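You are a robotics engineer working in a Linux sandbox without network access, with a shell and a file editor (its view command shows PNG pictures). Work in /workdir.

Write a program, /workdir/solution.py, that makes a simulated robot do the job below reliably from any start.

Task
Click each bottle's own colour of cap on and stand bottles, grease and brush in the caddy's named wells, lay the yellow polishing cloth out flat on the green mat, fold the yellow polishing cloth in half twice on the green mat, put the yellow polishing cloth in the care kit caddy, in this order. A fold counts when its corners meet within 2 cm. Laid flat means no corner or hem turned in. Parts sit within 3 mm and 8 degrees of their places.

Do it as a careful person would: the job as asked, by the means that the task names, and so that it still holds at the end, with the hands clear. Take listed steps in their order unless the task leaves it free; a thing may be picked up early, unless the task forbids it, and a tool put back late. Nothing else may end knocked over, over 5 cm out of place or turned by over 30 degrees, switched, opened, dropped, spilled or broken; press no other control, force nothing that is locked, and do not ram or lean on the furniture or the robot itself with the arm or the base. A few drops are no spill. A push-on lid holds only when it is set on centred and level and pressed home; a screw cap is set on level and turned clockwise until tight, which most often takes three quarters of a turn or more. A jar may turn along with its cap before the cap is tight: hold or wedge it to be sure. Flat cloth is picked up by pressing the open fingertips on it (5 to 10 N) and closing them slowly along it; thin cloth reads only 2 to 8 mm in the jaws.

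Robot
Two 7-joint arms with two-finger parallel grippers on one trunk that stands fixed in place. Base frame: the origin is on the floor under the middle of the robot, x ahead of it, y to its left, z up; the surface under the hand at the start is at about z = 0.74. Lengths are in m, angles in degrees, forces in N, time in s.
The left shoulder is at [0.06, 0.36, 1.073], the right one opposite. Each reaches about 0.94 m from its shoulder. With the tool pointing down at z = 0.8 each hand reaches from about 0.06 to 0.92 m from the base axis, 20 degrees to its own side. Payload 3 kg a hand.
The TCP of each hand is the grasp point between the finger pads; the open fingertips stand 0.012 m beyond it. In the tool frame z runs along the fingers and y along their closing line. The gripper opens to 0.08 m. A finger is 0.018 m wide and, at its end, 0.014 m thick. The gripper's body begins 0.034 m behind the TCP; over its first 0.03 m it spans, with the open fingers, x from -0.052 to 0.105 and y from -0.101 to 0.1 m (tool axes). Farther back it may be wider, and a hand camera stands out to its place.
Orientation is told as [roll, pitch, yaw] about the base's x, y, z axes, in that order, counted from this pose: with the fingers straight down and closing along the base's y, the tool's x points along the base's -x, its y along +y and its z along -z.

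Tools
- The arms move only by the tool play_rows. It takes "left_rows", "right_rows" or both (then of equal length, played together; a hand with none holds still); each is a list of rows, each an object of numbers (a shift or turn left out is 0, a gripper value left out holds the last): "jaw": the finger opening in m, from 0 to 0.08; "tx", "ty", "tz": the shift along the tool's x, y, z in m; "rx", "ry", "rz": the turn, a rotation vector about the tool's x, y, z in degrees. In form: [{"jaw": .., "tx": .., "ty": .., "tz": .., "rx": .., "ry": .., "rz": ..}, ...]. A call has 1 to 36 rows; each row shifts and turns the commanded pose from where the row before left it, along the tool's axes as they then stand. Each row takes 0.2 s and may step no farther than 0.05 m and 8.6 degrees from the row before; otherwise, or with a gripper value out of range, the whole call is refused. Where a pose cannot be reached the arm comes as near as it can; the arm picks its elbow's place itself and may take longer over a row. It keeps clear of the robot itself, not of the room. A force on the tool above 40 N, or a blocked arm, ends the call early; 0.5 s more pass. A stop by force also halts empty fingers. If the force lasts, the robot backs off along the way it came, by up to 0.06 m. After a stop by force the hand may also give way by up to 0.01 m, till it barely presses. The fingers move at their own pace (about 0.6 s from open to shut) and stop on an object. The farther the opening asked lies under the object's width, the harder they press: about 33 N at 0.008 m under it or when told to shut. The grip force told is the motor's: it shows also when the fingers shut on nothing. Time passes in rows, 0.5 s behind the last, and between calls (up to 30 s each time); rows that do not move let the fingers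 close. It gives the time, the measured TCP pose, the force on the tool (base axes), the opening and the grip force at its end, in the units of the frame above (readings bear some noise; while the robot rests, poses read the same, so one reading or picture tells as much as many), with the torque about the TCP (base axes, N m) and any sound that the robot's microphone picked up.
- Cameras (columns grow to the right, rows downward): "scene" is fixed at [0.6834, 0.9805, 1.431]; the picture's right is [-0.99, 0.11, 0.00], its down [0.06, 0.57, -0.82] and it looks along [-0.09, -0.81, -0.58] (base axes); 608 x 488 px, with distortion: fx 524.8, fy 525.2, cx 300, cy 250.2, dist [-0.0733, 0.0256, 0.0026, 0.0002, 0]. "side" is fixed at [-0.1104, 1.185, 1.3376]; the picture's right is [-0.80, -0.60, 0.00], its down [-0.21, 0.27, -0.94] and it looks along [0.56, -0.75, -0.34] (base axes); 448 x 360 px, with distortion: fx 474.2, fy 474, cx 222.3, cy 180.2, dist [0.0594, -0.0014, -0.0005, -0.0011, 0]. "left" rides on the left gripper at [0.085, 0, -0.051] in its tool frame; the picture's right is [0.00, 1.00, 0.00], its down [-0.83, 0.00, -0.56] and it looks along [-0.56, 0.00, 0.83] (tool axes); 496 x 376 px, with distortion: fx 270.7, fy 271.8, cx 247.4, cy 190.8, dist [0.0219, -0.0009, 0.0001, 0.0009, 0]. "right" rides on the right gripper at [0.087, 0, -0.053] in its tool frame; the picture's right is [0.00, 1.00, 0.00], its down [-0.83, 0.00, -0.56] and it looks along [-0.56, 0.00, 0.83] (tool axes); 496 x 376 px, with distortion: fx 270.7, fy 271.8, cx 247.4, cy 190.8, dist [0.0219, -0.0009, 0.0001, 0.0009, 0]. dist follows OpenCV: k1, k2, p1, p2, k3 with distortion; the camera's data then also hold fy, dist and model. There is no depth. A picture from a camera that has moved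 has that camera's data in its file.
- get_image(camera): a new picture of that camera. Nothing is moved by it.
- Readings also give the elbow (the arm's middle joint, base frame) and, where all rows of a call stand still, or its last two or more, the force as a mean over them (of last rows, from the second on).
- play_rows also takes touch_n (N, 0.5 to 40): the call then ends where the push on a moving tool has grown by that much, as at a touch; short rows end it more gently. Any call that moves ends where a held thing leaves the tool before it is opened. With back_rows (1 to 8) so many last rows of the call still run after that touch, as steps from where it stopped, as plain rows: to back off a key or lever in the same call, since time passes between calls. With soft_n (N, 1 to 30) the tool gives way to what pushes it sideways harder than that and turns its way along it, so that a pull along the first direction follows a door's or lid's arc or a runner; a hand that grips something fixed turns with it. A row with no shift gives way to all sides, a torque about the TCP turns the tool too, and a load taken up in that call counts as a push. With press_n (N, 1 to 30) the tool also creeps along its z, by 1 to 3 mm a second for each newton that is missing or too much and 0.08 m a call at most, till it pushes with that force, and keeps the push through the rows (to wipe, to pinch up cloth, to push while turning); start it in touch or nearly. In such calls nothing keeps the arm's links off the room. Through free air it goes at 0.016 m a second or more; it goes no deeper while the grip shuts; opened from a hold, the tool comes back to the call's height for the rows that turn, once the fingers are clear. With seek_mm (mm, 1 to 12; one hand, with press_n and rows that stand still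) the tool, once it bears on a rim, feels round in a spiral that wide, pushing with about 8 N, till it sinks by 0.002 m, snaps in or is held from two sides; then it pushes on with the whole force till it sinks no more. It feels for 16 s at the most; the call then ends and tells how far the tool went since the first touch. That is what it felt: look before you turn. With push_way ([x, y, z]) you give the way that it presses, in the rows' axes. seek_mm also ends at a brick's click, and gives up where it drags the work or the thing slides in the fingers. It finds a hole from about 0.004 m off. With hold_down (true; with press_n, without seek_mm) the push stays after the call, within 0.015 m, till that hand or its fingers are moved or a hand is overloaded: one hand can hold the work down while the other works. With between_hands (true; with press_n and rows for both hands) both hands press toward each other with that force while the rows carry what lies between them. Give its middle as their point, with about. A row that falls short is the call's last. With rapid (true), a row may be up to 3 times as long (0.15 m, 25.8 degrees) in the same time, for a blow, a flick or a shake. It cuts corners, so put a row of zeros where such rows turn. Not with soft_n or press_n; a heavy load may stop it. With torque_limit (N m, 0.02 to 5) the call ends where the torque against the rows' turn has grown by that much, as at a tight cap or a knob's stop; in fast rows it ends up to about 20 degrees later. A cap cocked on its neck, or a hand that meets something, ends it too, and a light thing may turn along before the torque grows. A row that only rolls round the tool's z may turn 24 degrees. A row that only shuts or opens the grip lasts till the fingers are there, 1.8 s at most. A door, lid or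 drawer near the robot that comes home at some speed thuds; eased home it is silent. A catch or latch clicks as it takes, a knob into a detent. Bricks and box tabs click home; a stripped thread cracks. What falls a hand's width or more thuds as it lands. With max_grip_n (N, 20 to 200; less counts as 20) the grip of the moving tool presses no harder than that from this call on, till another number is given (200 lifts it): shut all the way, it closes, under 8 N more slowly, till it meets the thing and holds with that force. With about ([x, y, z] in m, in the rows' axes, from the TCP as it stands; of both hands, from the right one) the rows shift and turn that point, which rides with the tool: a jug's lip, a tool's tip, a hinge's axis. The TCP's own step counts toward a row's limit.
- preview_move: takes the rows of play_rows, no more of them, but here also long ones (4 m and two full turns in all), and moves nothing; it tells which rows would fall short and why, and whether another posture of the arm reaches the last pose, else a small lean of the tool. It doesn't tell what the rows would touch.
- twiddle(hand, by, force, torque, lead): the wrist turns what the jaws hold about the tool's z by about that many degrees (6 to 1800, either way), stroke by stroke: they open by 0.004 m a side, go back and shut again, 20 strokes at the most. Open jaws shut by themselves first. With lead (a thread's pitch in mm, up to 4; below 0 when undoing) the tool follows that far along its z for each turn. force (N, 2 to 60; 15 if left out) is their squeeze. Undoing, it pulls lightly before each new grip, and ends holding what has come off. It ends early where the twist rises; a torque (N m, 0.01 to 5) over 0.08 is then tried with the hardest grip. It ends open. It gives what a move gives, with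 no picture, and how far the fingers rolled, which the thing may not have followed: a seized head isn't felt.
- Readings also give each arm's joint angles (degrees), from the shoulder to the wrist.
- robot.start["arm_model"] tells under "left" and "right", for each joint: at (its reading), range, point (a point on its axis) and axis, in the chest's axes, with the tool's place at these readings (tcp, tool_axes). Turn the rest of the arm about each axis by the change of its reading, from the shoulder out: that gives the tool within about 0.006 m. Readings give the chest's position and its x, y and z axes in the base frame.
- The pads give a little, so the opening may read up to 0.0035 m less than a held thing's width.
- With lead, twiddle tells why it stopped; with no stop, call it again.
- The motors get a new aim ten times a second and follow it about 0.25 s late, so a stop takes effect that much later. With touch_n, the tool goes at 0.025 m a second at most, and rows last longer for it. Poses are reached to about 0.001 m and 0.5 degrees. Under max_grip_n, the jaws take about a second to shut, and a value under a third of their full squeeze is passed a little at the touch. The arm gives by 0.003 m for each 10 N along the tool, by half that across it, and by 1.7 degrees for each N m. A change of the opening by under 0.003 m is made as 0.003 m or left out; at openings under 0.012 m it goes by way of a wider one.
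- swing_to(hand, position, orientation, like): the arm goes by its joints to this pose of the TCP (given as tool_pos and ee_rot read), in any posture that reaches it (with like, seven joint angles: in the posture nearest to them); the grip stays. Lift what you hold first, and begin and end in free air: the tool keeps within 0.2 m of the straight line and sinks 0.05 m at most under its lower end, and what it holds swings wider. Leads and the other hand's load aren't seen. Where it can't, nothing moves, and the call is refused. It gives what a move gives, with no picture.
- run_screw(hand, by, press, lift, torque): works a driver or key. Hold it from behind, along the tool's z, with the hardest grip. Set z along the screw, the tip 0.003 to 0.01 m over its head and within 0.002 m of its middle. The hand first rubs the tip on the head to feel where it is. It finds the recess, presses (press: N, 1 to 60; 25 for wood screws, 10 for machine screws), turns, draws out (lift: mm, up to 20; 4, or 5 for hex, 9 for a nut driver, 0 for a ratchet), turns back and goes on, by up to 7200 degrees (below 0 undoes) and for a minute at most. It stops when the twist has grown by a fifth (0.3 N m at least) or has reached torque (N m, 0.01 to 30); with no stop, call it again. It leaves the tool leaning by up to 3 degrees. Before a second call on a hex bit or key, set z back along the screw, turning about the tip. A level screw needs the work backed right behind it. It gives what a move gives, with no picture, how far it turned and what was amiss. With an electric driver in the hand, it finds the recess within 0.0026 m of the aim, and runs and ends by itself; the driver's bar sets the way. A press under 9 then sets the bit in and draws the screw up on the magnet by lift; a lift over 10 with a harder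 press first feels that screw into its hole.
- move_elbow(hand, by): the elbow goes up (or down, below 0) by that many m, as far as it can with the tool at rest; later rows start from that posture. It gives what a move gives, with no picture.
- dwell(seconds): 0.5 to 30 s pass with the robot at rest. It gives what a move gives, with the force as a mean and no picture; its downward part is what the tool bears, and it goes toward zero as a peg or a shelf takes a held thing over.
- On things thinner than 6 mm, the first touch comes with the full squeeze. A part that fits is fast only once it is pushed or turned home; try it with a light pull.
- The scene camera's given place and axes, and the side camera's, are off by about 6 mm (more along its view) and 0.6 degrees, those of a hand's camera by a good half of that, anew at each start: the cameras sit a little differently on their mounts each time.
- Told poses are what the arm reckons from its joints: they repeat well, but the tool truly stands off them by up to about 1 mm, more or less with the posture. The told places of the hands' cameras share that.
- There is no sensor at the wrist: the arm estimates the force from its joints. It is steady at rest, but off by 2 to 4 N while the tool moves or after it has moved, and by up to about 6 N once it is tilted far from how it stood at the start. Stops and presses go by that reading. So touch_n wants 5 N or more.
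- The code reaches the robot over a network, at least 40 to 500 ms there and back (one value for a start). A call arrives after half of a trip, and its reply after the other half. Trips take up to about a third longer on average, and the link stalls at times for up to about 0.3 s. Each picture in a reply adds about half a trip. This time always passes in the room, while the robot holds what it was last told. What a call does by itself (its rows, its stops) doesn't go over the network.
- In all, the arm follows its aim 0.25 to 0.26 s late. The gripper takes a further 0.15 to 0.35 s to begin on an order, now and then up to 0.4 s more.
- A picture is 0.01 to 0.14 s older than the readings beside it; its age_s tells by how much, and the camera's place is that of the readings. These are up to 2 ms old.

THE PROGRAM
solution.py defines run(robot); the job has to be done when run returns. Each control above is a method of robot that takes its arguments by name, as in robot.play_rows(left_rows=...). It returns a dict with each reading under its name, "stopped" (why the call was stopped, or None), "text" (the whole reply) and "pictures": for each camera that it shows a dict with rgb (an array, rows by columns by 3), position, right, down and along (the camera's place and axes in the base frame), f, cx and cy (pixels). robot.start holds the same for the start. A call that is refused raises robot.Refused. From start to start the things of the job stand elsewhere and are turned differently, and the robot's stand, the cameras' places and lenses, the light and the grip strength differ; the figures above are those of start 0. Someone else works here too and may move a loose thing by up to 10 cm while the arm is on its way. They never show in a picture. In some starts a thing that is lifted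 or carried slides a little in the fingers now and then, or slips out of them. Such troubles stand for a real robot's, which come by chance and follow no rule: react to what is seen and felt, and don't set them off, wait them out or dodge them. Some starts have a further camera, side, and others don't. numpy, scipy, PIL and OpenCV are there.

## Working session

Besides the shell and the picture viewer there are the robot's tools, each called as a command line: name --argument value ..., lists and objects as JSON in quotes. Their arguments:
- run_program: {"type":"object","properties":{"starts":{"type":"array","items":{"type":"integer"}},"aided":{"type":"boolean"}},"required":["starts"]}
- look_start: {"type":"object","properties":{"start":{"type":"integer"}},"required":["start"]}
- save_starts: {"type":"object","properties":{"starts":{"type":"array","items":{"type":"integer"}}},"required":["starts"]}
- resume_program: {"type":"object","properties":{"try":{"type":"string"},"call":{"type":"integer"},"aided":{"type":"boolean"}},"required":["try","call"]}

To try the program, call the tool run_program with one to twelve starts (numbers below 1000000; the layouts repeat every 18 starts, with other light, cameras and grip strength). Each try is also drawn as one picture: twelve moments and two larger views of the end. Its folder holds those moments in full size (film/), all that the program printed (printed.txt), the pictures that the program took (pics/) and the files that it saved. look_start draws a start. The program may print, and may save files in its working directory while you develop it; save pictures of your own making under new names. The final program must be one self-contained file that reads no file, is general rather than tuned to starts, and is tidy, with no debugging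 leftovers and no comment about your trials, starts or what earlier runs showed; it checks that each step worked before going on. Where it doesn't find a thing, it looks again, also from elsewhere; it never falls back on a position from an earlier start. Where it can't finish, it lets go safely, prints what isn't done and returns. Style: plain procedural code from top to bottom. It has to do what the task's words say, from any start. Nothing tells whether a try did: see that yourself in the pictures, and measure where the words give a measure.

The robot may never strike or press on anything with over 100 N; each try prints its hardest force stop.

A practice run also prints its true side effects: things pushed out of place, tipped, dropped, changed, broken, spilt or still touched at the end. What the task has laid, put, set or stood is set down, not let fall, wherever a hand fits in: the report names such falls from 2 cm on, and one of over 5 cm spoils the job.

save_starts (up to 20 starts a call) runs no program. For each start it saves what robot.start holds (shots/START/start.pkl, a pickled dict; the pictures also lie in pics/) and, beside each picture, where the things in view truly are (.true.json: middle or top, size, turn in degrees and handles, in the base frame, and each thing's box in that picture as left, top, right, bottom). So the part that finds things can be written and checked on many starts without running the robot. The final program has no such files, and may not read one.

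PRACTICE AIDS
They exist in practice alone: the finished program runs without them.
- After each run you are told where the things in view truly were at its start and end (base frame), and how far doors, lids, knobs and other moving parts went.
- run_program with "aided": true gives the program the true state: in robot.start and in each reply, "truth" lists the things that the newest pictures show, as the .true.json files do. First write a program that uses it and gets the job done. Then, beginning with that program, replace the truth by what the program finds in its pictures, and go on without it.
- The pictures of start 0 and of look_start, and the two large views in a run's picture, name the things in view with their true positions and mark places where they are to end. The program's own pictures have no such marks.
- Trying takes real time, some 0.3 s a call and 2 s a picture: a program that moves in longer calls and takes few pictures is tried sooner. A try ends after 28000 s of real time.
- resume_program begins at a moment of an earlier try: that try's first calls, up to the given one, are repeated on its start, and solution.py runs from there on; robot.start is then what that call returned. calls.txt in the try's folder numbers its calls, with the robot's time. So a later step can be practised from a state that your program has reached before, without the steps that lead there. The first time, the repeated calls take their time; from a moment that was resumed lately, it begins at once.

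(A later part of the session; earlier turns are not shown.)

```bash
cd /workdir && sed -n 420,470p src/p4_cloth.py && cat src/p5_run.py && cat src/dev.py && cat src/exp5.py && cat mkres.py cl.sh build.sh
```

```text
    pinch({hand: best[1]}, {hand: spine})
    tray, points, lays = caddy_points(world['caddy'], TRAY), clutter('yellow'), []
    for way in world['caddy'][2] + np.arange(0, 360, 90):
        for yaw in yaw_choices(hand, tray, aims[hand][3] + way - angle_of(outward), 360):
            path = [reaching(hand, at_height(tray + along * heading(way), CADDY_FLOOR + up), yaw) for along, up in STOW_PATH]
            gap = min(room_gap(pose, 0.03, points[points[:, 2] > CADDY_TOP]) for pose in path)
            lays.append((abs(yaw - aims[hand][3]) / 100 + 200 * max(0.03 - gap, 0) if gap > 0.003 else np.inf, path))
    if not cheapest(lays):
        raise Trouble('the hand has no way into the tray')
    path = cheapest(lays)[1]
    make_way(hand, path)
    move(hand, lifted(hand, aims[hand], path[0][2]), path[0], step=0.015, turn=5, rest=3)
    check_pinches([hand], PINCHES['spine']['least'])
    move(hand, *path[1:], step=0.012)
    release(hand)
    world['cloth'], world['spines'] = tray, [spine + path[0][3] - best[1][3] for spine in world['spines']]


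def in_tray(cloth):
    return (np.abs(caddy_coords(cloth['outline']) - TRAY) < 0.095).all()


def cloth_step():
    """Looks at the cloth and does what it calls for next. Tells whether it lies folded in the tray."""
    cloth = see_cloth(0.3 if len(world['spines']) == 2 else 0.4)
    if world['spines'] and not is_folded(cloth, len(world['spines'])):
        print('The fold is not good enough; the cloth is spread out again.')
        world['spines'], world['leading'] = [], []
    if len(world['spines']) == 2:
        if in_tray(cloth):
            return True
        stow_cloth(cloth)
    elif world['spines']:
        if not fold(cloth):
            turn_strip(cloth)
    elif world['pinched'] or not (lies_flat(cloth) and fold(cloth)):
        spread(cloth)
    return False


def find_mat_closely():
    """Corrects the mat's place from a hand camera's view of all of it."""
    mat = find_mat([look_at(bench_point(-0.03, 0.0), 0.42)])
    if mat and distance(mat[0], world['mat']) < 0.04:
        world['mat'], world['mat_yaw'] = mat


# ---------------------------------------------------------------- the job

def find_bench():
    views = [prepared(picture, camera) for camera, picture in robot.start['pictures'].items()]
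    for hand in (None, *HANDS):
        if hand:
            inward = 0.12 * heading(bearing(hand, aims[hand]))
            move(hand, shifted(aims[hand], *-inward, 0.05))
            views = [look(camera) for camera in robot.start['pictures']]
        mat = find_mat(views)
        if mat:
            world['mat'], world['mat_yaw'] = mat
            world['wall'] = find_wall(views)
            if world['wall']:
                world['heap_grid'] = make_grid(bench_point(-0.1, -0.15), world['mat_yaw'], 0.5, 0.36, 0.01)
                world['heaps'] = {colour: np.zeros(world['heap_grid'].shape[:2]) for colour in ('orange', 'yellow')}
                return
    raise Trouble('the mat and the bench are not to be seen')


def loose_parts():
    return [name for name in PARTS if name not in world['stowed'] and not (name.endswith(' cap') and world['capped'].get(name[:-4]))]


def make_safe():
    """Recovers from a mishap, also from one that happens meanwhile."""
    for _ in range(3):
        try:
            return recover()
        except Trouble as trouble:
            print(f'While making things safe: {trouble}.')
            back_off()


def persist(step, *arguments):
    """Does a step; after a mishap it makes things safe, looks again and tries anew."""
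    for attempt in range(TRIES):
        try:
            if attempt and loose_parts():
                search('caddy', *loose_parts())
            return step(*arguments)
        except Trouble as trouble:
            print(f'A step went wrong: {trouble}.')
            make_safe()
    raise Trouble('the same step went wrong too often')


def pack_cloth():
    persist(find_mat_closely)
    world['cloth'] = bench_point(*CLOTH_LOOKOUTS[0])[:2]
    if not any(persist(cloth_step) for _ in range(CLOTH_STEPS)):
        raise Trouble('the cloth would not lie as it should')


def undone():
    return ([f'cap the {bottle} bottle' for bottle in BOTTLES if not world['capped'].get(bottle)]
            + [f'stand the {name} in its well' for name in WELLS if name not in world['stowed']]
            + ['lay the cloth flat and fold it', 'fold the cloth again', 'put the cloth in the caddy'][len(world['spines']):])


def run(the_robot):
    global robot
    robot = the_robot
    readings.update(robot.start)
    aims.update({hand: measured_pose(hand) for hand in HANDS})
    mounts.clear()
    world.clear()
    world.update({'shoulders': {hand: np.array(robot.start['arm_model'][hand]['point'][0]) for hand in HANDS}, 'parts': {}, 'held': {},
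                  'capped': {}, 'stowed': set(), 'pinched': set(), 'leading': [], 'by hem': False, 'spines': []})
    try:
        find_bench()
        persist(search, 'caddy', *PARTS)
        for hand in HANDS:
            persist(calibrate, hand)
        for bottle in BOTTLES:
            persist(click_cap, bottle)
        for name in WELLS:
            persist(stand_in_well, name)
        pack_cloth()
    except Trouble as trouble:
        make_safe()
        print(f'Gave up, as {trouble}. Not done: ' + '; '.join(undone()) + '.')


# ---- development only
import sys, pickle, time, traceback, functools
LOG=[]; CALLS=[]; TRUTH=[]; DEPTH=[0]
_call=call
def call(control, **a):
    r=_call(control, **a)
    if r.get('truth'): TRUTH[:]=r['truth']
    if control=='get_image':
        p=dict(r['pictures'][a['camera']]); p['rgb']=cv2.imencode('.png',p['rgb'])[1]
        LOG.append(dict(cam=a['camera'],pic=p,truth=r.get('truth'),S={k:v for k,v in readings.items() if k not in('pictures','text','truth')},
                        world=pickle.dumps({k:v for k,v in world.items() if k!='heap_grid'}),mounts=dict(mounts),aims=dict(aims),by=[f.name for f in traceback.extract_stack()[-7:-2]]))
    else:
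        CALLS.append(dict(control=control,a={k:(v if not k.endswith('_rows') else len(v)) for k,v in a.items()},S={k:v for k,v in readings.items() if k not in('pictures','truth','arm_model')},aims=dict(aims),by=[f.name for f in traceback.extract_stack()[-7:-1]],n=len(LOG)))
        extra=[l[:150] for l in r['text'].split('\n') if not l.startswith(('stops so far','hardest press','left_','right_','chest','t:','left joints','right joints')) and 'as much as was asked' not in l]
        if extra: print('  '*DEPTH[0]+'!',r['t'],extra)
    return r
def short(x):
    if isinstance(x,np.ndarray): return str(np.round(x,4).tolist()) if x.size<13 else 'arr'
    if isinstance(x,dict): return ('cloth(%.4f,%s,%s)'%(x['area'],x['whole'],[(np.round(bench_coords(c['at']),3).tolist(),round(c['quality'],2)) for c in x['corners']]) if 'outline' in x else 'corner(%s,%.2f)'%(np.round(bench_coords(x['at']),3).tolist(),x['quality']) if 'quality' in x else '{'+','.join(f'{k}:{short(v)}' for k,v in x.items())+'}' if len(x)<8 else 'dict')
    if isinstance(x,(tuple,list,set)): return '('+','.join(short(v) for v in list(x)[:8])+')'
    if isinstance(x,(float,np.floating)): return '%.4f'%x
    return 'fn' if callable(x) else str(x)
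def traced(name):
    f=globals()[name]
    def g(*a,**k):
        print('  '*DEPTH[0]+name,short(a),'t',readings.get('t'),'#%d'%len(LOG)); DEPTH[0]+=1
        try: r=f(*a,**k)
        finally: DEPTH[0]-=1
        if r is not None: print('  '*DEPTH[0]+' ->',short(r))
        return r
    globals()[name]=g
def traced1(name):
    f=globals()[name]
    def g(*a,**k):
        r=f(*a,**k); print('  '*DEPTH[0]+name,short(a),'->',short(r),'t',readings.get('t'),'#%d'%len(LOG)); return r
    globals()[name]=g
def traced0(name):
    f=globals()[name]
    def g(*a,**k):
        print('  '*DEPTH[0]+'C|',name); DEPTH[0]+=1
        try: return f(*a,**k)
        finally: DEPTH[0]-=1
    globals()[name]=g
for n in 'search calibrate pick shift set_down click_cap stand_in_well into_well recover'.split(): traced(n)
for n in 'lower note_things'.split(): traced1(n)
for n in 'lay_by_corner lay_by_side turn_strip stow_cloth'.split(): traced0(n)
def bc(p): return np.round([*bench_coords(p),p[2]-MAT_TOP],3).tolist()
def true_cloth():
    t=[t for t in TRUTH if t['name']=='yellow polishing cloth']
    return (np.array(t[0]['own_corners']),t[0]['lies_open']) if t else (None,None)
def say(*a): print('  '*DEPTH[0]+'C|',*a)
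_see=see_cloth
def see_cloth(*a):
    cl=_see(*a); C,o=true_cloth()
    if readings['t']>TMAX: raise SystemError('time')
    if C is not None:
        ids=lambda p:min((round(distance(p,c)*1000),k) for k,c in enumerate(C))
        r=rectangle(cl['outline']); T=np.array([t['at'] for t in box_tips(cl)]); g=[round(1000*float(np.linalg.norm(a-b))) for a,b in itertools.combinations(C,2)]
        more='gaps %s'%g if world['spines'] else 'sides %s off %s z %s %s'%((1000*np.linalg.norm(T-np.roll(T,1,0),axis=1)).round().astype(int),[ids(t)[0] for t in T],(1000*(C[[ids(t)[1] for t in T],2]-MAT_TOP)).round().astype(int),'FLAT' if lies_flat(cl) else '') if o>0.85 else 'hems '+' '.join('%.1f%s'%(f,'TF'[max(ids(e['at'])[0] for e in ends)>12]) for f,ends in whole_hems(cl))
        say('see #%d t%.0f open %.2f area %.2f %.0fx%.0f'%(len(LOG)-1,readings['t'],o,cl['area']/SIDE**2,1000*r[2],1000*r[3]),more)
    return cl
TMAX=2000
_see0=_see
def held(tag):
    look('scene'); C,o=true_cloth()
    if C is not None: say(tag,'#%d'%(len(LOG)-1),*['%s w%.1f %s'%(h[0],1000*width(h),' '.join('c%d%s'%(k,(1000*(c-measured(h)[0])@measured(h)[1]).round().astype(int).tolist()) for k,c in enumerate(C) if np.linalg.norm(c-measured(h)[0])<0.06)) for h in sorted(world['pinched'])])
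_pinch=pinch
def pinch(*a,**k):
    try: return _pinch(*a,**k)
    finally:
        if PICS: [look(h) for h in a[0]]
        held('pinch')
_plan=plan_sweep
def plan_sweep(sk,places):
    s=_plan(sk,places)
    if s: say('sweep span %.3f base %s way %.0f line %.0f L%s R%s gap %.3f'%(s['span'],bench_coords(s['base']).round(2),s['way']-world['mat_yaw'],s['line']-world['mat_yaw'],s['left'].astype(int),s['right'].astype(int),min(arms_gap(station(s,*p)) for p in places)))
    return s
_fold=lay_folded
_follow=follow
def follow(st,**o):
    _follow(st,**o)
    if o.get('rest')==3 or o.get('step')==0.01:
        if PICS: [look(h) for h in HANDS]
        look('scene'); C,_=true_cloth(); sw=sweep_of(aims); ax=np.array([heading(WAY[0]),heading(WAY[0]+90)])
        if C is not None: say('hang' if o.get('rest') else 'down','#%d'%(len(LOG)-1),'w',[round(1000*width(h),1) for h in HANDS],[(1000*np.r_[ax@(c[:2]-sw['base']),c[2]-aims['left'][2]]).round().astype(int).tolist() for c in C])
WAY=[0]; PICS=False
def lay_folded(sweep):
    WAY[0]=sweep['way']; _fold(sweep); report('folded')
def report(tag,cam='scene'):
    look(cam); C,_=true_cloth(); ax=np.array([heading(world['spines'][-1]),heading(world['spines'][-1]+90)])
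    if C is not None: say(tag,'#%d'%(len(LOG)-1),[(1000*np.r_[ax@(c[:2]-C[0,:2]),c[2]-MAT_TOP]).round().astype(int).tolist() for c in C],'gaps',[round(1000*float(np.linalg.norm(a-b))) for a,b in itertools.combinations(C,2)])
_again=spot_again
def spot_again(view,corner,eye):
    p=_again(view,corner,eye); C,_=true_cloth(); ax=np.array([corner['inward'],heading(angle_of(corner['inward'])+90)])
    if C is not None: say('again',view['camera'],'#%d'%(len(LOG)-1),'moved',(1000*ax@(p-corner['at'])).round(),'true',[(1000*np.r_[ax@(c[:2]-p),c[2]-MAT_TOP]).round().tolist() for c in C if distance(c,p)<0.03])
    return p
def resumed(r):
    global robot
    robot=r; st=pickle.loads(STATE); readings.update(st['S']); readings.update(r.start); world.update(st['world']); world['pinched']=set(world['pinched']); world.setdefault('leading',[]); world.setdefault('by hem',False); world.setdefault('spines',[]); mounts.update(st['mounts'])
    world['heap_grid']=make_grid(bench_point(-0.1,-0.15),world['mat_yaw'],0.5,0.36,0.01)
    aims.update({h:measured_pose(h) for h in HANDS})
    for h in HANDS:
        if h not in mounts: calibrate(h)
    exec(RESUME)
STATE=None
_run=run
def run(r):
    out=sys.stdout; sys.stdout=open('out.txt','w',buffering=1)
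    try: (resumed if STATE else _run)(r)
    except Exception: traceback.print_exc(file=sys.stdout); print(traceback.format_exc()[-300:],file=out)
    finally: print(mounts); pickle.dump(LOG,open('log.pkl','wb')); pickle.dump(CALLS,open('calls.pkl','wb'))
TRIES=3

def hem_trials(trials):
    cloth=see_cloth(0.4)
    spots=next(fold_lines(cloth))[0]; hand=[h for h in HANDS if spots[h]['kind']=='rim'][0]; spot=spots[hand]
    inw=spot['inward']; along=heading(angle_of(inw)+90); hand='right' if inw@heading(world['mat_yaw'])>0 else 'left'
    yaw=yaw_choices(hand,spot['at'],angle_of(inw),360)[0]
    park(OTHER[hand],[make_pose(at_height(spot['at'],0.8),yaw)])
    for k,(off,inset,jaw,press,tilt,slow,grip) in enumerate(trials):
        pose=tilted(at_height(spot['at']+off/1000*along+inset/1000*inw,MAT_TOP+TIP+1e-4*tilt),yaw,tilt)
        start=shifted(pose,*-0.012*tool_axes(pose)[:,2])
        travel(hand,shifted(start,dz=0.02),jaw=jaw/1000); move(hand,start,step=0.01)
        rows=[{'jaw':0.0},{}] if not slow else [{'jaw':float(j)} for j in np.linspace(jaw/1000,0.013,slow+1)[1:]]+[{'jaw':0.0},{}]
        t0=readings['t']
        r=call('play_rows',**{hand+'_rows':[{}]*7+rows},press_n=press,max_grip_n=grip); aims[hand]=measured_pose(hand); p=aims[hand].copy(); w0=width(hand); t1=readings['t']
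        look(hand)
        move(hand,shifted(p,dz=0.035),step=0.02,rest=1); look(hand)
        say('trial',k,(off,inset,jaw,press,tilt,slow,grip),'#%d'%(len(LOG)-1),'w %.1f %.1f z %.1f t %.1f'%(1000*w0,1000*width(hand),1000*(p[2]-MAT_TOP),t1-t0),r['stopped'])
        move(hand,shifted(p,dz=0.002),step=0.02)
        call('play_rows',**{hand+'_rows':[{},{},{'jaw':jaw/1000+0.004},{}]},press_n=5); aims[hand]=measured_pose(hand)
        move(hand,shifted(p,dz=0.03),step=0.02)
    see_cloth(0.4)
# usage: mkres.py RUN LOGINDEX 'code'  -> builds solution.py for resuming; prints the call number
import sys,pickle,os,re
run,k,code=sys.argv[1],int(sys.argv[2]),sys.argv[3]
L=pickle.load(open(f'/workdir/runs/{run}/log.pkl','rb')); l=L[k]
st=dict(S=l['S'],world=pickle.loads(l['world']),mounts=l['mounts'])
open('/workdir/src/state.py','w').write(f'STATE={pickle.dumps(st)!r}\nRESUME={code!r}\n')
os.system('bash /workdir/build.sh src/dev.py src/state.py '+' '.join(sys.argv[4:]))
t=l['S']['t']; print([x.strip() for x in open(f'/workdir/runs/{run}/calls.txt') if 'get_image' in x and abs(float(x.split()[1])-t)<0.8], t)
for r in "$@"; do echo == $r; grep 'C|\|went wrong\|While making\|Gave up\|not good\|!\|Error\|Could' /workdir/runs/$r/out.txt | grep -v "can: row 1.]\|since the first\|snap\|\['stops so far: .'\]\|take_both\|again [lr]" | sed 's/ *C| //; s/ gaps \[[^]]*\] corners//; s/ box / /; s/ base \[.*\] #/ #/' | cut -c1-${W:-150}; done
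cd /workdir; cat src/p[0-9]_*.py $@ > solution.py; python3 -m pyflakes solution.py 2>/dev/null | head; python3 -c "import solution"
```

```bash
cd /workdir && cat src/p1_motion.py
```

```text
# ---------------------------------------------------------------- geometry

def heading(angle):
    return np.array([np.cos(np.radians(angle)), np.sin(np.radians(angle))])


def angle_of(vector):
    return np.degrees(np.arctan2(vector[1], vector[0]))


def wrap(angle, period=360.0):
    return (angle + period / 2) % period - period / 2


def unit(vector):
    return vector / max(np.linalg.norm(vector), 1e-9)


def distance(a, b):
    """Level distance between two points."""
    return float(np.hypot(a[0] - b[0], a[1] - b[1]))


def at_height(point, z):
    return np.array([point[0], point[1], z])


def make_pose(point, yaw, lean=(0.0, 0.0)):
    return np.array([*point, yaw, *lean], float)


def tilted(point, yaw, tilt):
    """A pose that leans about the fingers' closing line; a tilt above 0 points them away from the camera."""
    return make_pose(point, yaw, tilt * heading(yaw))


def shifted(pose, dx=0.0, dy=0.0, dz=0.0):
    return pose + [dx, dy, dz, 0, 0, 0]


def tool_axes(pose):
    lean, turn = (cv2.Rodrigues(np.radians(vector))[0] for vector in ([pose[5], -pose[4], 0.0], [0.0, 0.0, pose[3]]))
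    return lean @ turn @ FINGERS_DOWN


def measured(hand):
    """The TCP and the tool's axes as they read."""
    turn = Rotation.from_euler('xyz', readings[hand + '_ee_rot'], degrees=True).as_matrix()
    return np.array(readings[hand + '_tool_pos']), turn @ FINGERS_DOWN


def measured_pose(hand):
    """The pose as it reads, with the yaw unwrapped the way the wrist is wound."""
    point, axes = measured(hand)
    lean = unit(axes[:2, 2]) * np.degrees(np.arccos(np.clip(-axes[2, 2], -1, 1)))
    yaw = angle_of(-(tool_axes(make_pose(point, 0, lean)) @ FINGERS_DOWN).T @ axes[:, 0])
    joints = readings[hand + '_joint angles']
    wound = (joints[6] - joints[0] - joints[2]) * (1 if hand == 'left' else -1)
    return make_pose(point, wound + wrap(yaw - wound), lean)


def bench_point(u, v, z=TABLE):
    """Bench axes start at the mat's middle: u runs away from the caddy, v away from the wall."""
    return at_height(world['mat'] + u * heading(world['mat_yaw']) + v * heading(world['mat_yaw'] + 90), z)


def bench_coords(points):
    axes = np.array([heading(world['mat_yaw']), heading(world['mat_yaw'] + 90)])
    return (np.asarray(points)[..., :2] - world['mat']) @ axes.T


# ---------------------------------------------------------------- what an arm can do

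def shoulder(hand):
    return np.array(readings['chest position']) + world['shoulders'][hand]


def bearing(hand, point):
    return angle_of(point[:2] - shoulder(hand)[:2])


def wrist_of(hand, point, axes):
    flange = point - HAND_LENGTH * axes[:, 2]
    arm = unit(flange - shoulder(hand))
    return flange - WRIST_OFFSET * unit(arm - (arm @ axes[:, 2]) * axes[:, 2])


def stretch(hand, pose):
    return np.linalg.norm(wrist_of(hand, pose[:3], tool_axes(pose)) - shoulder(hand))


def can_reach(hand, pose):
    twist = (pose[3] - bearing(hand, pose)) * (1 if hand == 'left' else -1)
    return 0.22 < stretch(hand, pose) <= REACH + 1e-3 and -200 <= twist <= 105


def reaching(hand, point, yaw, lean=(0.0, 0.0)):
    """A pose at a point that leans farther outward, if the reach demands it."""
    for extra in range(47):
        pose = make_pose(point, yaw, lean + extra * heading(bearing(hand, point)))
        if stretch(hand, pose) <= REACH:
            break
    return pose


def in_reach(hand, point):
    return stretch(hand, make_pose(point, 0, 45 * heading(bearing(hand, point)))) <= REACH


def yaw_choices(hand, point, yaw, period=180):
    """The yaws, a period apart, that the wrist can take at a point."""
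    side = 1 if hand == 'left' else -1
    first = bearing(hand, point) + wrap(yaw - bearing(hand, point))
    return [y for y in first + np.arange(-360, 361, period) if -200 <= (y - bearing(hand, point)) * side <= 105]


def hand_boxes(jaw):
    finger = [[[-0.009, 0.009], [jaw / 2, jaw / 2 + 0.014], [-0.01, TIP]],
              [[-0.011, 0.011], [jaw / 2, jaw / 2 + 0.027], [-0.034, -0.01]]]
    twin = [[x, [-y[1], -y[0]], z] for x, y, z in finger]
    return np.concatenate([HAND_BOXES, finger, twin])


def box_corners(pose, boxes):
    corners = np.array([corner for box in boxes for corner in itertools.product(*box)])
    return pose[:3] + corners @ tool_axes(pose).T


def gap_to_points(pose, boxes, points):
    if not len(points):
        return 1.0
    local = ((points - pose[:3]) @ tool_axes(pose))[:, None, :]
    outside = np.maximum(np.maximum(boxes[:, :, 0] - local, local - boxes[:, :, 1]), 0)
    return float(np.linalg.norm(outside, axis=2).min())


def room_gap(pose, jaw=0.08, points=()):
    """The hand's least distance from the wall, the bench top (its fingers aside) and the points."""
    body = box_corners(pose, HAND_BOXES)
    return min(body[:, 2].min() - MAT_TOP, bench_coords(body)[:, 1].min() - world['wall'] - 0.01,
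               gap_to_points(pose, hand_boxes(jaw), points))


def wrist_clears(hand, pose, points):
    """Whether the wrist, which sinks as the hand leans, stays above the points."""
    offsets = points - wrist_of(hand, pose[:3], tool_axes(pose))
    return not ((np.hypot(offsets[:, 0], offsets[:, 1]) < 0.15) & (offsets[:, 2] > -0.066)).any()


def poses_at(hand, point, yaws, jaw, points, tilts=(0,), under=()):
    """The ways to have the TCP at a point, come from above, each as its cost and its pose."""
    tall, points = points[points[:, 2] > TABLE + 0.07], points[np.linalg.norm(points[:, :2] - point[:2], axis=1) < 0.17]
    options = []
    for tilt, wanted in itertools.product(tilts, yaws):
        for yaw in yaw_choices(hand, point, wanted, 360):
            pose = tilted(point + [0, 0, 1e-4 * abs(tilt)], yaw, tilt)
            if can_reach(hand, pose) and can_reach(hand, shifted(pose, dz=0.12)) and gap_to_points(pose, HAND_BOXES, under) > 0.002:
                gap = room_gap(pose, jaw, points)
                if gap > 0.003 and wrist_clears(hand, pose, tall) and unhindered(hand, pose) and unhindered(hand, shifted(pose, dz=0.12)):
                    cost = (abs(yaw - bearing(hand, point)) + 0.3 * abs(yaw - aims[hand][3])) / 120 + abs(tilt) / 10
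                    options.append((cost + 150 * max(0.02 - gap, 0), pose))
    return options


def cheapest(options):
    """Of some tuples that begin with a cost, the one that costs least; None if there is none."""
    return min((option for option in options if option and np.isfinite(option[0])), key=lambda option: option[0], default=None)


def arm_spheres(hand, pose):
    """The arm, elbow up, with the room that the robot keeps round it, as spheres: rows of x, y, z and radius."""
    axes, start = tool_axes(pose), shoulder(hand)
    wrist = wrist_of(hand, pose[:3], axes)
    span = min(np.linalg.norm(wrist - start), UPPER_ARM + FOREARM - 1e-3)
    along = unit(wrist - start)
    ahead = (span ** 2 + UPPER_ARM ** 2 - FOREARM ** 2) / (2 * span)
    elbow = start + along * ahead + unit([0, 0, 1] - along * along[2]) * np.sqrt(max(UPPER_ARM ** 2 - ahead ** 2, 0))
    spheres = [[*p, 0.085] for p in np.linspace(start, elbow, 4)] + [[*p, 0.085] for p in np.linspace(elbow, wrist, 7)]
    for x, y, z, radius in ((0, 0, -0.26, 0.075), (0, 0, -0.2, 0.075), (0, 0, -0.135, 0.06), (0, -0.07, -0.07, 0.042),
                            (0, 0, -0.07, 0.052), (0, 0.07, -0.07, 0.042), (0.088, 0, -0.06, 0.028), (0, 0, -0.01, 0.03)):
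        spheres.append([*(pose[:3] + axes @ [x, y, z]), radius])
    return np.array(spheres)


def arms_gap(poses):
    a, b = (arm_spheres(hand, poses[hand]) for hand in HANDS)
    return float((np.linalg.norm(a[:, None, :3] - b[:, :3], axis=2) - a[:, 3:] - b[:, 3]).min())


# ---------------------------------------------------------------- moving

def call(control, **arguments):
    try:
        reply = getattr(robot, control)(**arguments)
    except robot.Refused as refusal:
        raise Trouble(f'{control} was refused: {refusal}')
    readings.update({name: value for name, value in reply.items() if name != 'pictures'})
    return reply


def rows_through(hand, poses):
    point, axes = measured(hand)
    rows = []
    for pose in poses:
        next_axes = tool_axes(pose)
        step = [*(axes.T @ (pose[:3] - point)), *Rotation.from_matrix(axes.T @ next_axes).as_rotvec(degrees=True)]
        rows.append(dict(zip(('tx', 'ty', 'tz', 'rx', 'ry', 'rz'), map(float, step))))
        point, axes = pose[:3], next_axes
    return rows


def miss(hand, pose):
    """How far the hand stands from a pose, a degree counting as 2 mm."""
    point, axes = measured(hand)
    turn = Rotation.from_matrix(axes.T @ tool_axes(pose)).magnitude()
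    return np.linalg.norm(point - pose[:3]) + 0.002 * np.degrees(turn)


def move_hands(paths, step=0.04, turn=7.0, jaw=None, rest=0, **options):
    """Moves one or both hands through their waypoints. Tells whether a touch that was asked for ended it."""
    now = {hand: aims[hand] if miss(hand, aims[hand]) < 0.003 else measured_pose(hand) for hand in paths}
    poses = {hand: [] for hand in paths}
    for waypoints in zip(*paths.values()):
        legs = [goal - now[hand] for hand, goal in zip(paths, waypoints)]
        count = max(max(np.linalg.norm(leg[:3]) / step, (abs(leg[3]) + np.linalg.norm(leg[4:])) / turn) for leg in legs)
        count = max(1, int(np.ceil(count - 1e-6)))
        for hand, goal in zip(paths, waypoints):
            poses[hand] += list(np.linspace(now[hand], goal, count + 1)[1:])
            now[hand] = goal
    for hand in paths:
        poses[hand] += [now[hand]] * rest
    while any(poses.values()):
        rows = {hand + '_rows': rows_through(hand, poses[hand][:36]) for hand in paths}
        for hand in paths:
            if jaw is not None:
                rows[hand + '_rows'][0]['jaw'] = float(jaw)
            aims[hand], poses[hand] = poses[hand][:36][-1], poses[hand][36:]
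        stopped = call('play_rows', **rows, **options)['stopped']
        if not stopped and astray(paths) and 'out of reach' not in readings['text']:
            stopped = call('play_rows', **{hand + '_rows': rows_through(hand, [aims[hand]]) for hand in paths})['stopped']
        if stopped or astray(paths):
            aims.update({hand: measured_pose(hand) for hand in paths})
            if stopped and 'as much as was asked' in stopped:
                return True
            raise Trouble(stopped or 'an arm fell short')
    return False


def astray(hands):
    return any(miss(hand, aims[hand]) > 0.012 for hand in hands)


def move(hand, *waypoints, **options):
    return move_hands({hand: waypoints}, **options)


def set_jaws(hands, jaw, **options):
    """Opens or shuts the fingers where the hands stand."""
    stopped = call('play_rows', **{hand + '_rows': [{'jaw': float(jaw)}, {}] for hand in hands}, **options)['stopped']
    if stopped and jaw == 0:
        aims.update({hand: measured_pose(hand) for hand in hands})
        raise Trouble(stopped)


def width(hand):
    return readings[hand + '_width']


def lifted(hand, pose, z):
    """The same pose, no lower than z, leaning more if the reach demands it."""
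    return reaching(hand, at_height(pose, max(pose[2], z)), pose[3], pose[4:])


def path_gap(hand, waypoints):
    """How near a hand's arm comes to the other one on its way through some poses."""
    path = np.concatenate([np.linspace(a, b, 6)[1:] for a, b in zip([aims[hand]] + waypoints, waypoints)])
    return min(arms_gap({hand: pose, OTHER[hand]: aims[OTHER[hand]]}) for pose in path)


def unhindered(hand, pose):
    """Whether a pose is clear of the other arm, if that one holds the cloth and so can't make way."""
    return OTHER[hand] not in world['pinched'] or arms_gap({hand: pose, OTHER[hand]: aims[OTHER[hand]]}) > 0.012


def make_way(hand, waypoints):
    if OTHER[hand] not in world['pinched'] and path_gap(hand, waypoints) < 0.05:
        park(OTHER[hand], [aims[hand]] + waypoints)


def travel(hand, goal, z=TRAVEL_Z, **options):
    """Up, across above everything on the bench and round the other arm, and down to the goal."""
    raise_elbow(hand)
    legs = [lifted(hand, aims[hand], z), lifted(hand, goal, z), goal]
    if distance(aims[hand], goal) < 0.02 and abs(aims[hand][3] - goal[3]) < 10:
        legs = [goal]
    make_way(hand, legs)
    if len(legs) > 1 and path_gap(hand, legs) < 0.02:
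        middle = (legs[0] + legs[1]) / 2
        bends = [shifted(middle, *(aside * unit((middle - aims[OTHER[hand]])[:2]))) for aside in (0.0, 0.06, 0.12, 0.2, 0.3)]
        routes = [[legs[0], lifted(hand, bend, z), *legs[1:]] for bend in bends if in_reach(hand, bend[:3])]
        legs = max(routes or [legs], key=lambda route: min(path_gap(hand, route), 0.03))
    starts = [aims[hand]] + legs
    move(hand, *([leg for leg, start in zip(legs, starts) if np.abs(leg - start).max() > 1e-4] or [goal]), **options)


def park(hand, others):
    """Takes a hand back near its shoulder, clear of the wall and of the poses that the other hand is to take."""
    options = []
    for angle, span in itertools.product(range(-75, 76, 15), (0.3, 0.38)):
        pose = make_pose(at_height(shoulder(hand)[:2] + span * heading(angle), TABLE + 0.36), angle)
        gap = min(arms_gap({hand: pose, OTHER[hand]: other}) for other in others)
        options.append((min(gap, 0.16) - 5 * max(0.07 - room_gap(pose), 0) - 0.03 * distance(pose, aims[hand]) - 2e-4 * abs(angle), pose))
    goal = max(options, key=lambda option: option[0])[1]
    if miss(hand, goal) > 0.02:
        move(hand, lifted(hand, aims[hand], TRAVEL_Z + 0.05), goal)
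        raise_elbow(hand)


def raise_elbow(hand):
    """Undoes the sideways drift of the elbow that turns of the wrist bring about."""
    if abs(readings[hand + '_joint angles'][2]) > 45 and aims[hand][2] > TRAVEL_Z - 0.05:
        call('move_elbow', hand=hand, by=0.3)
```

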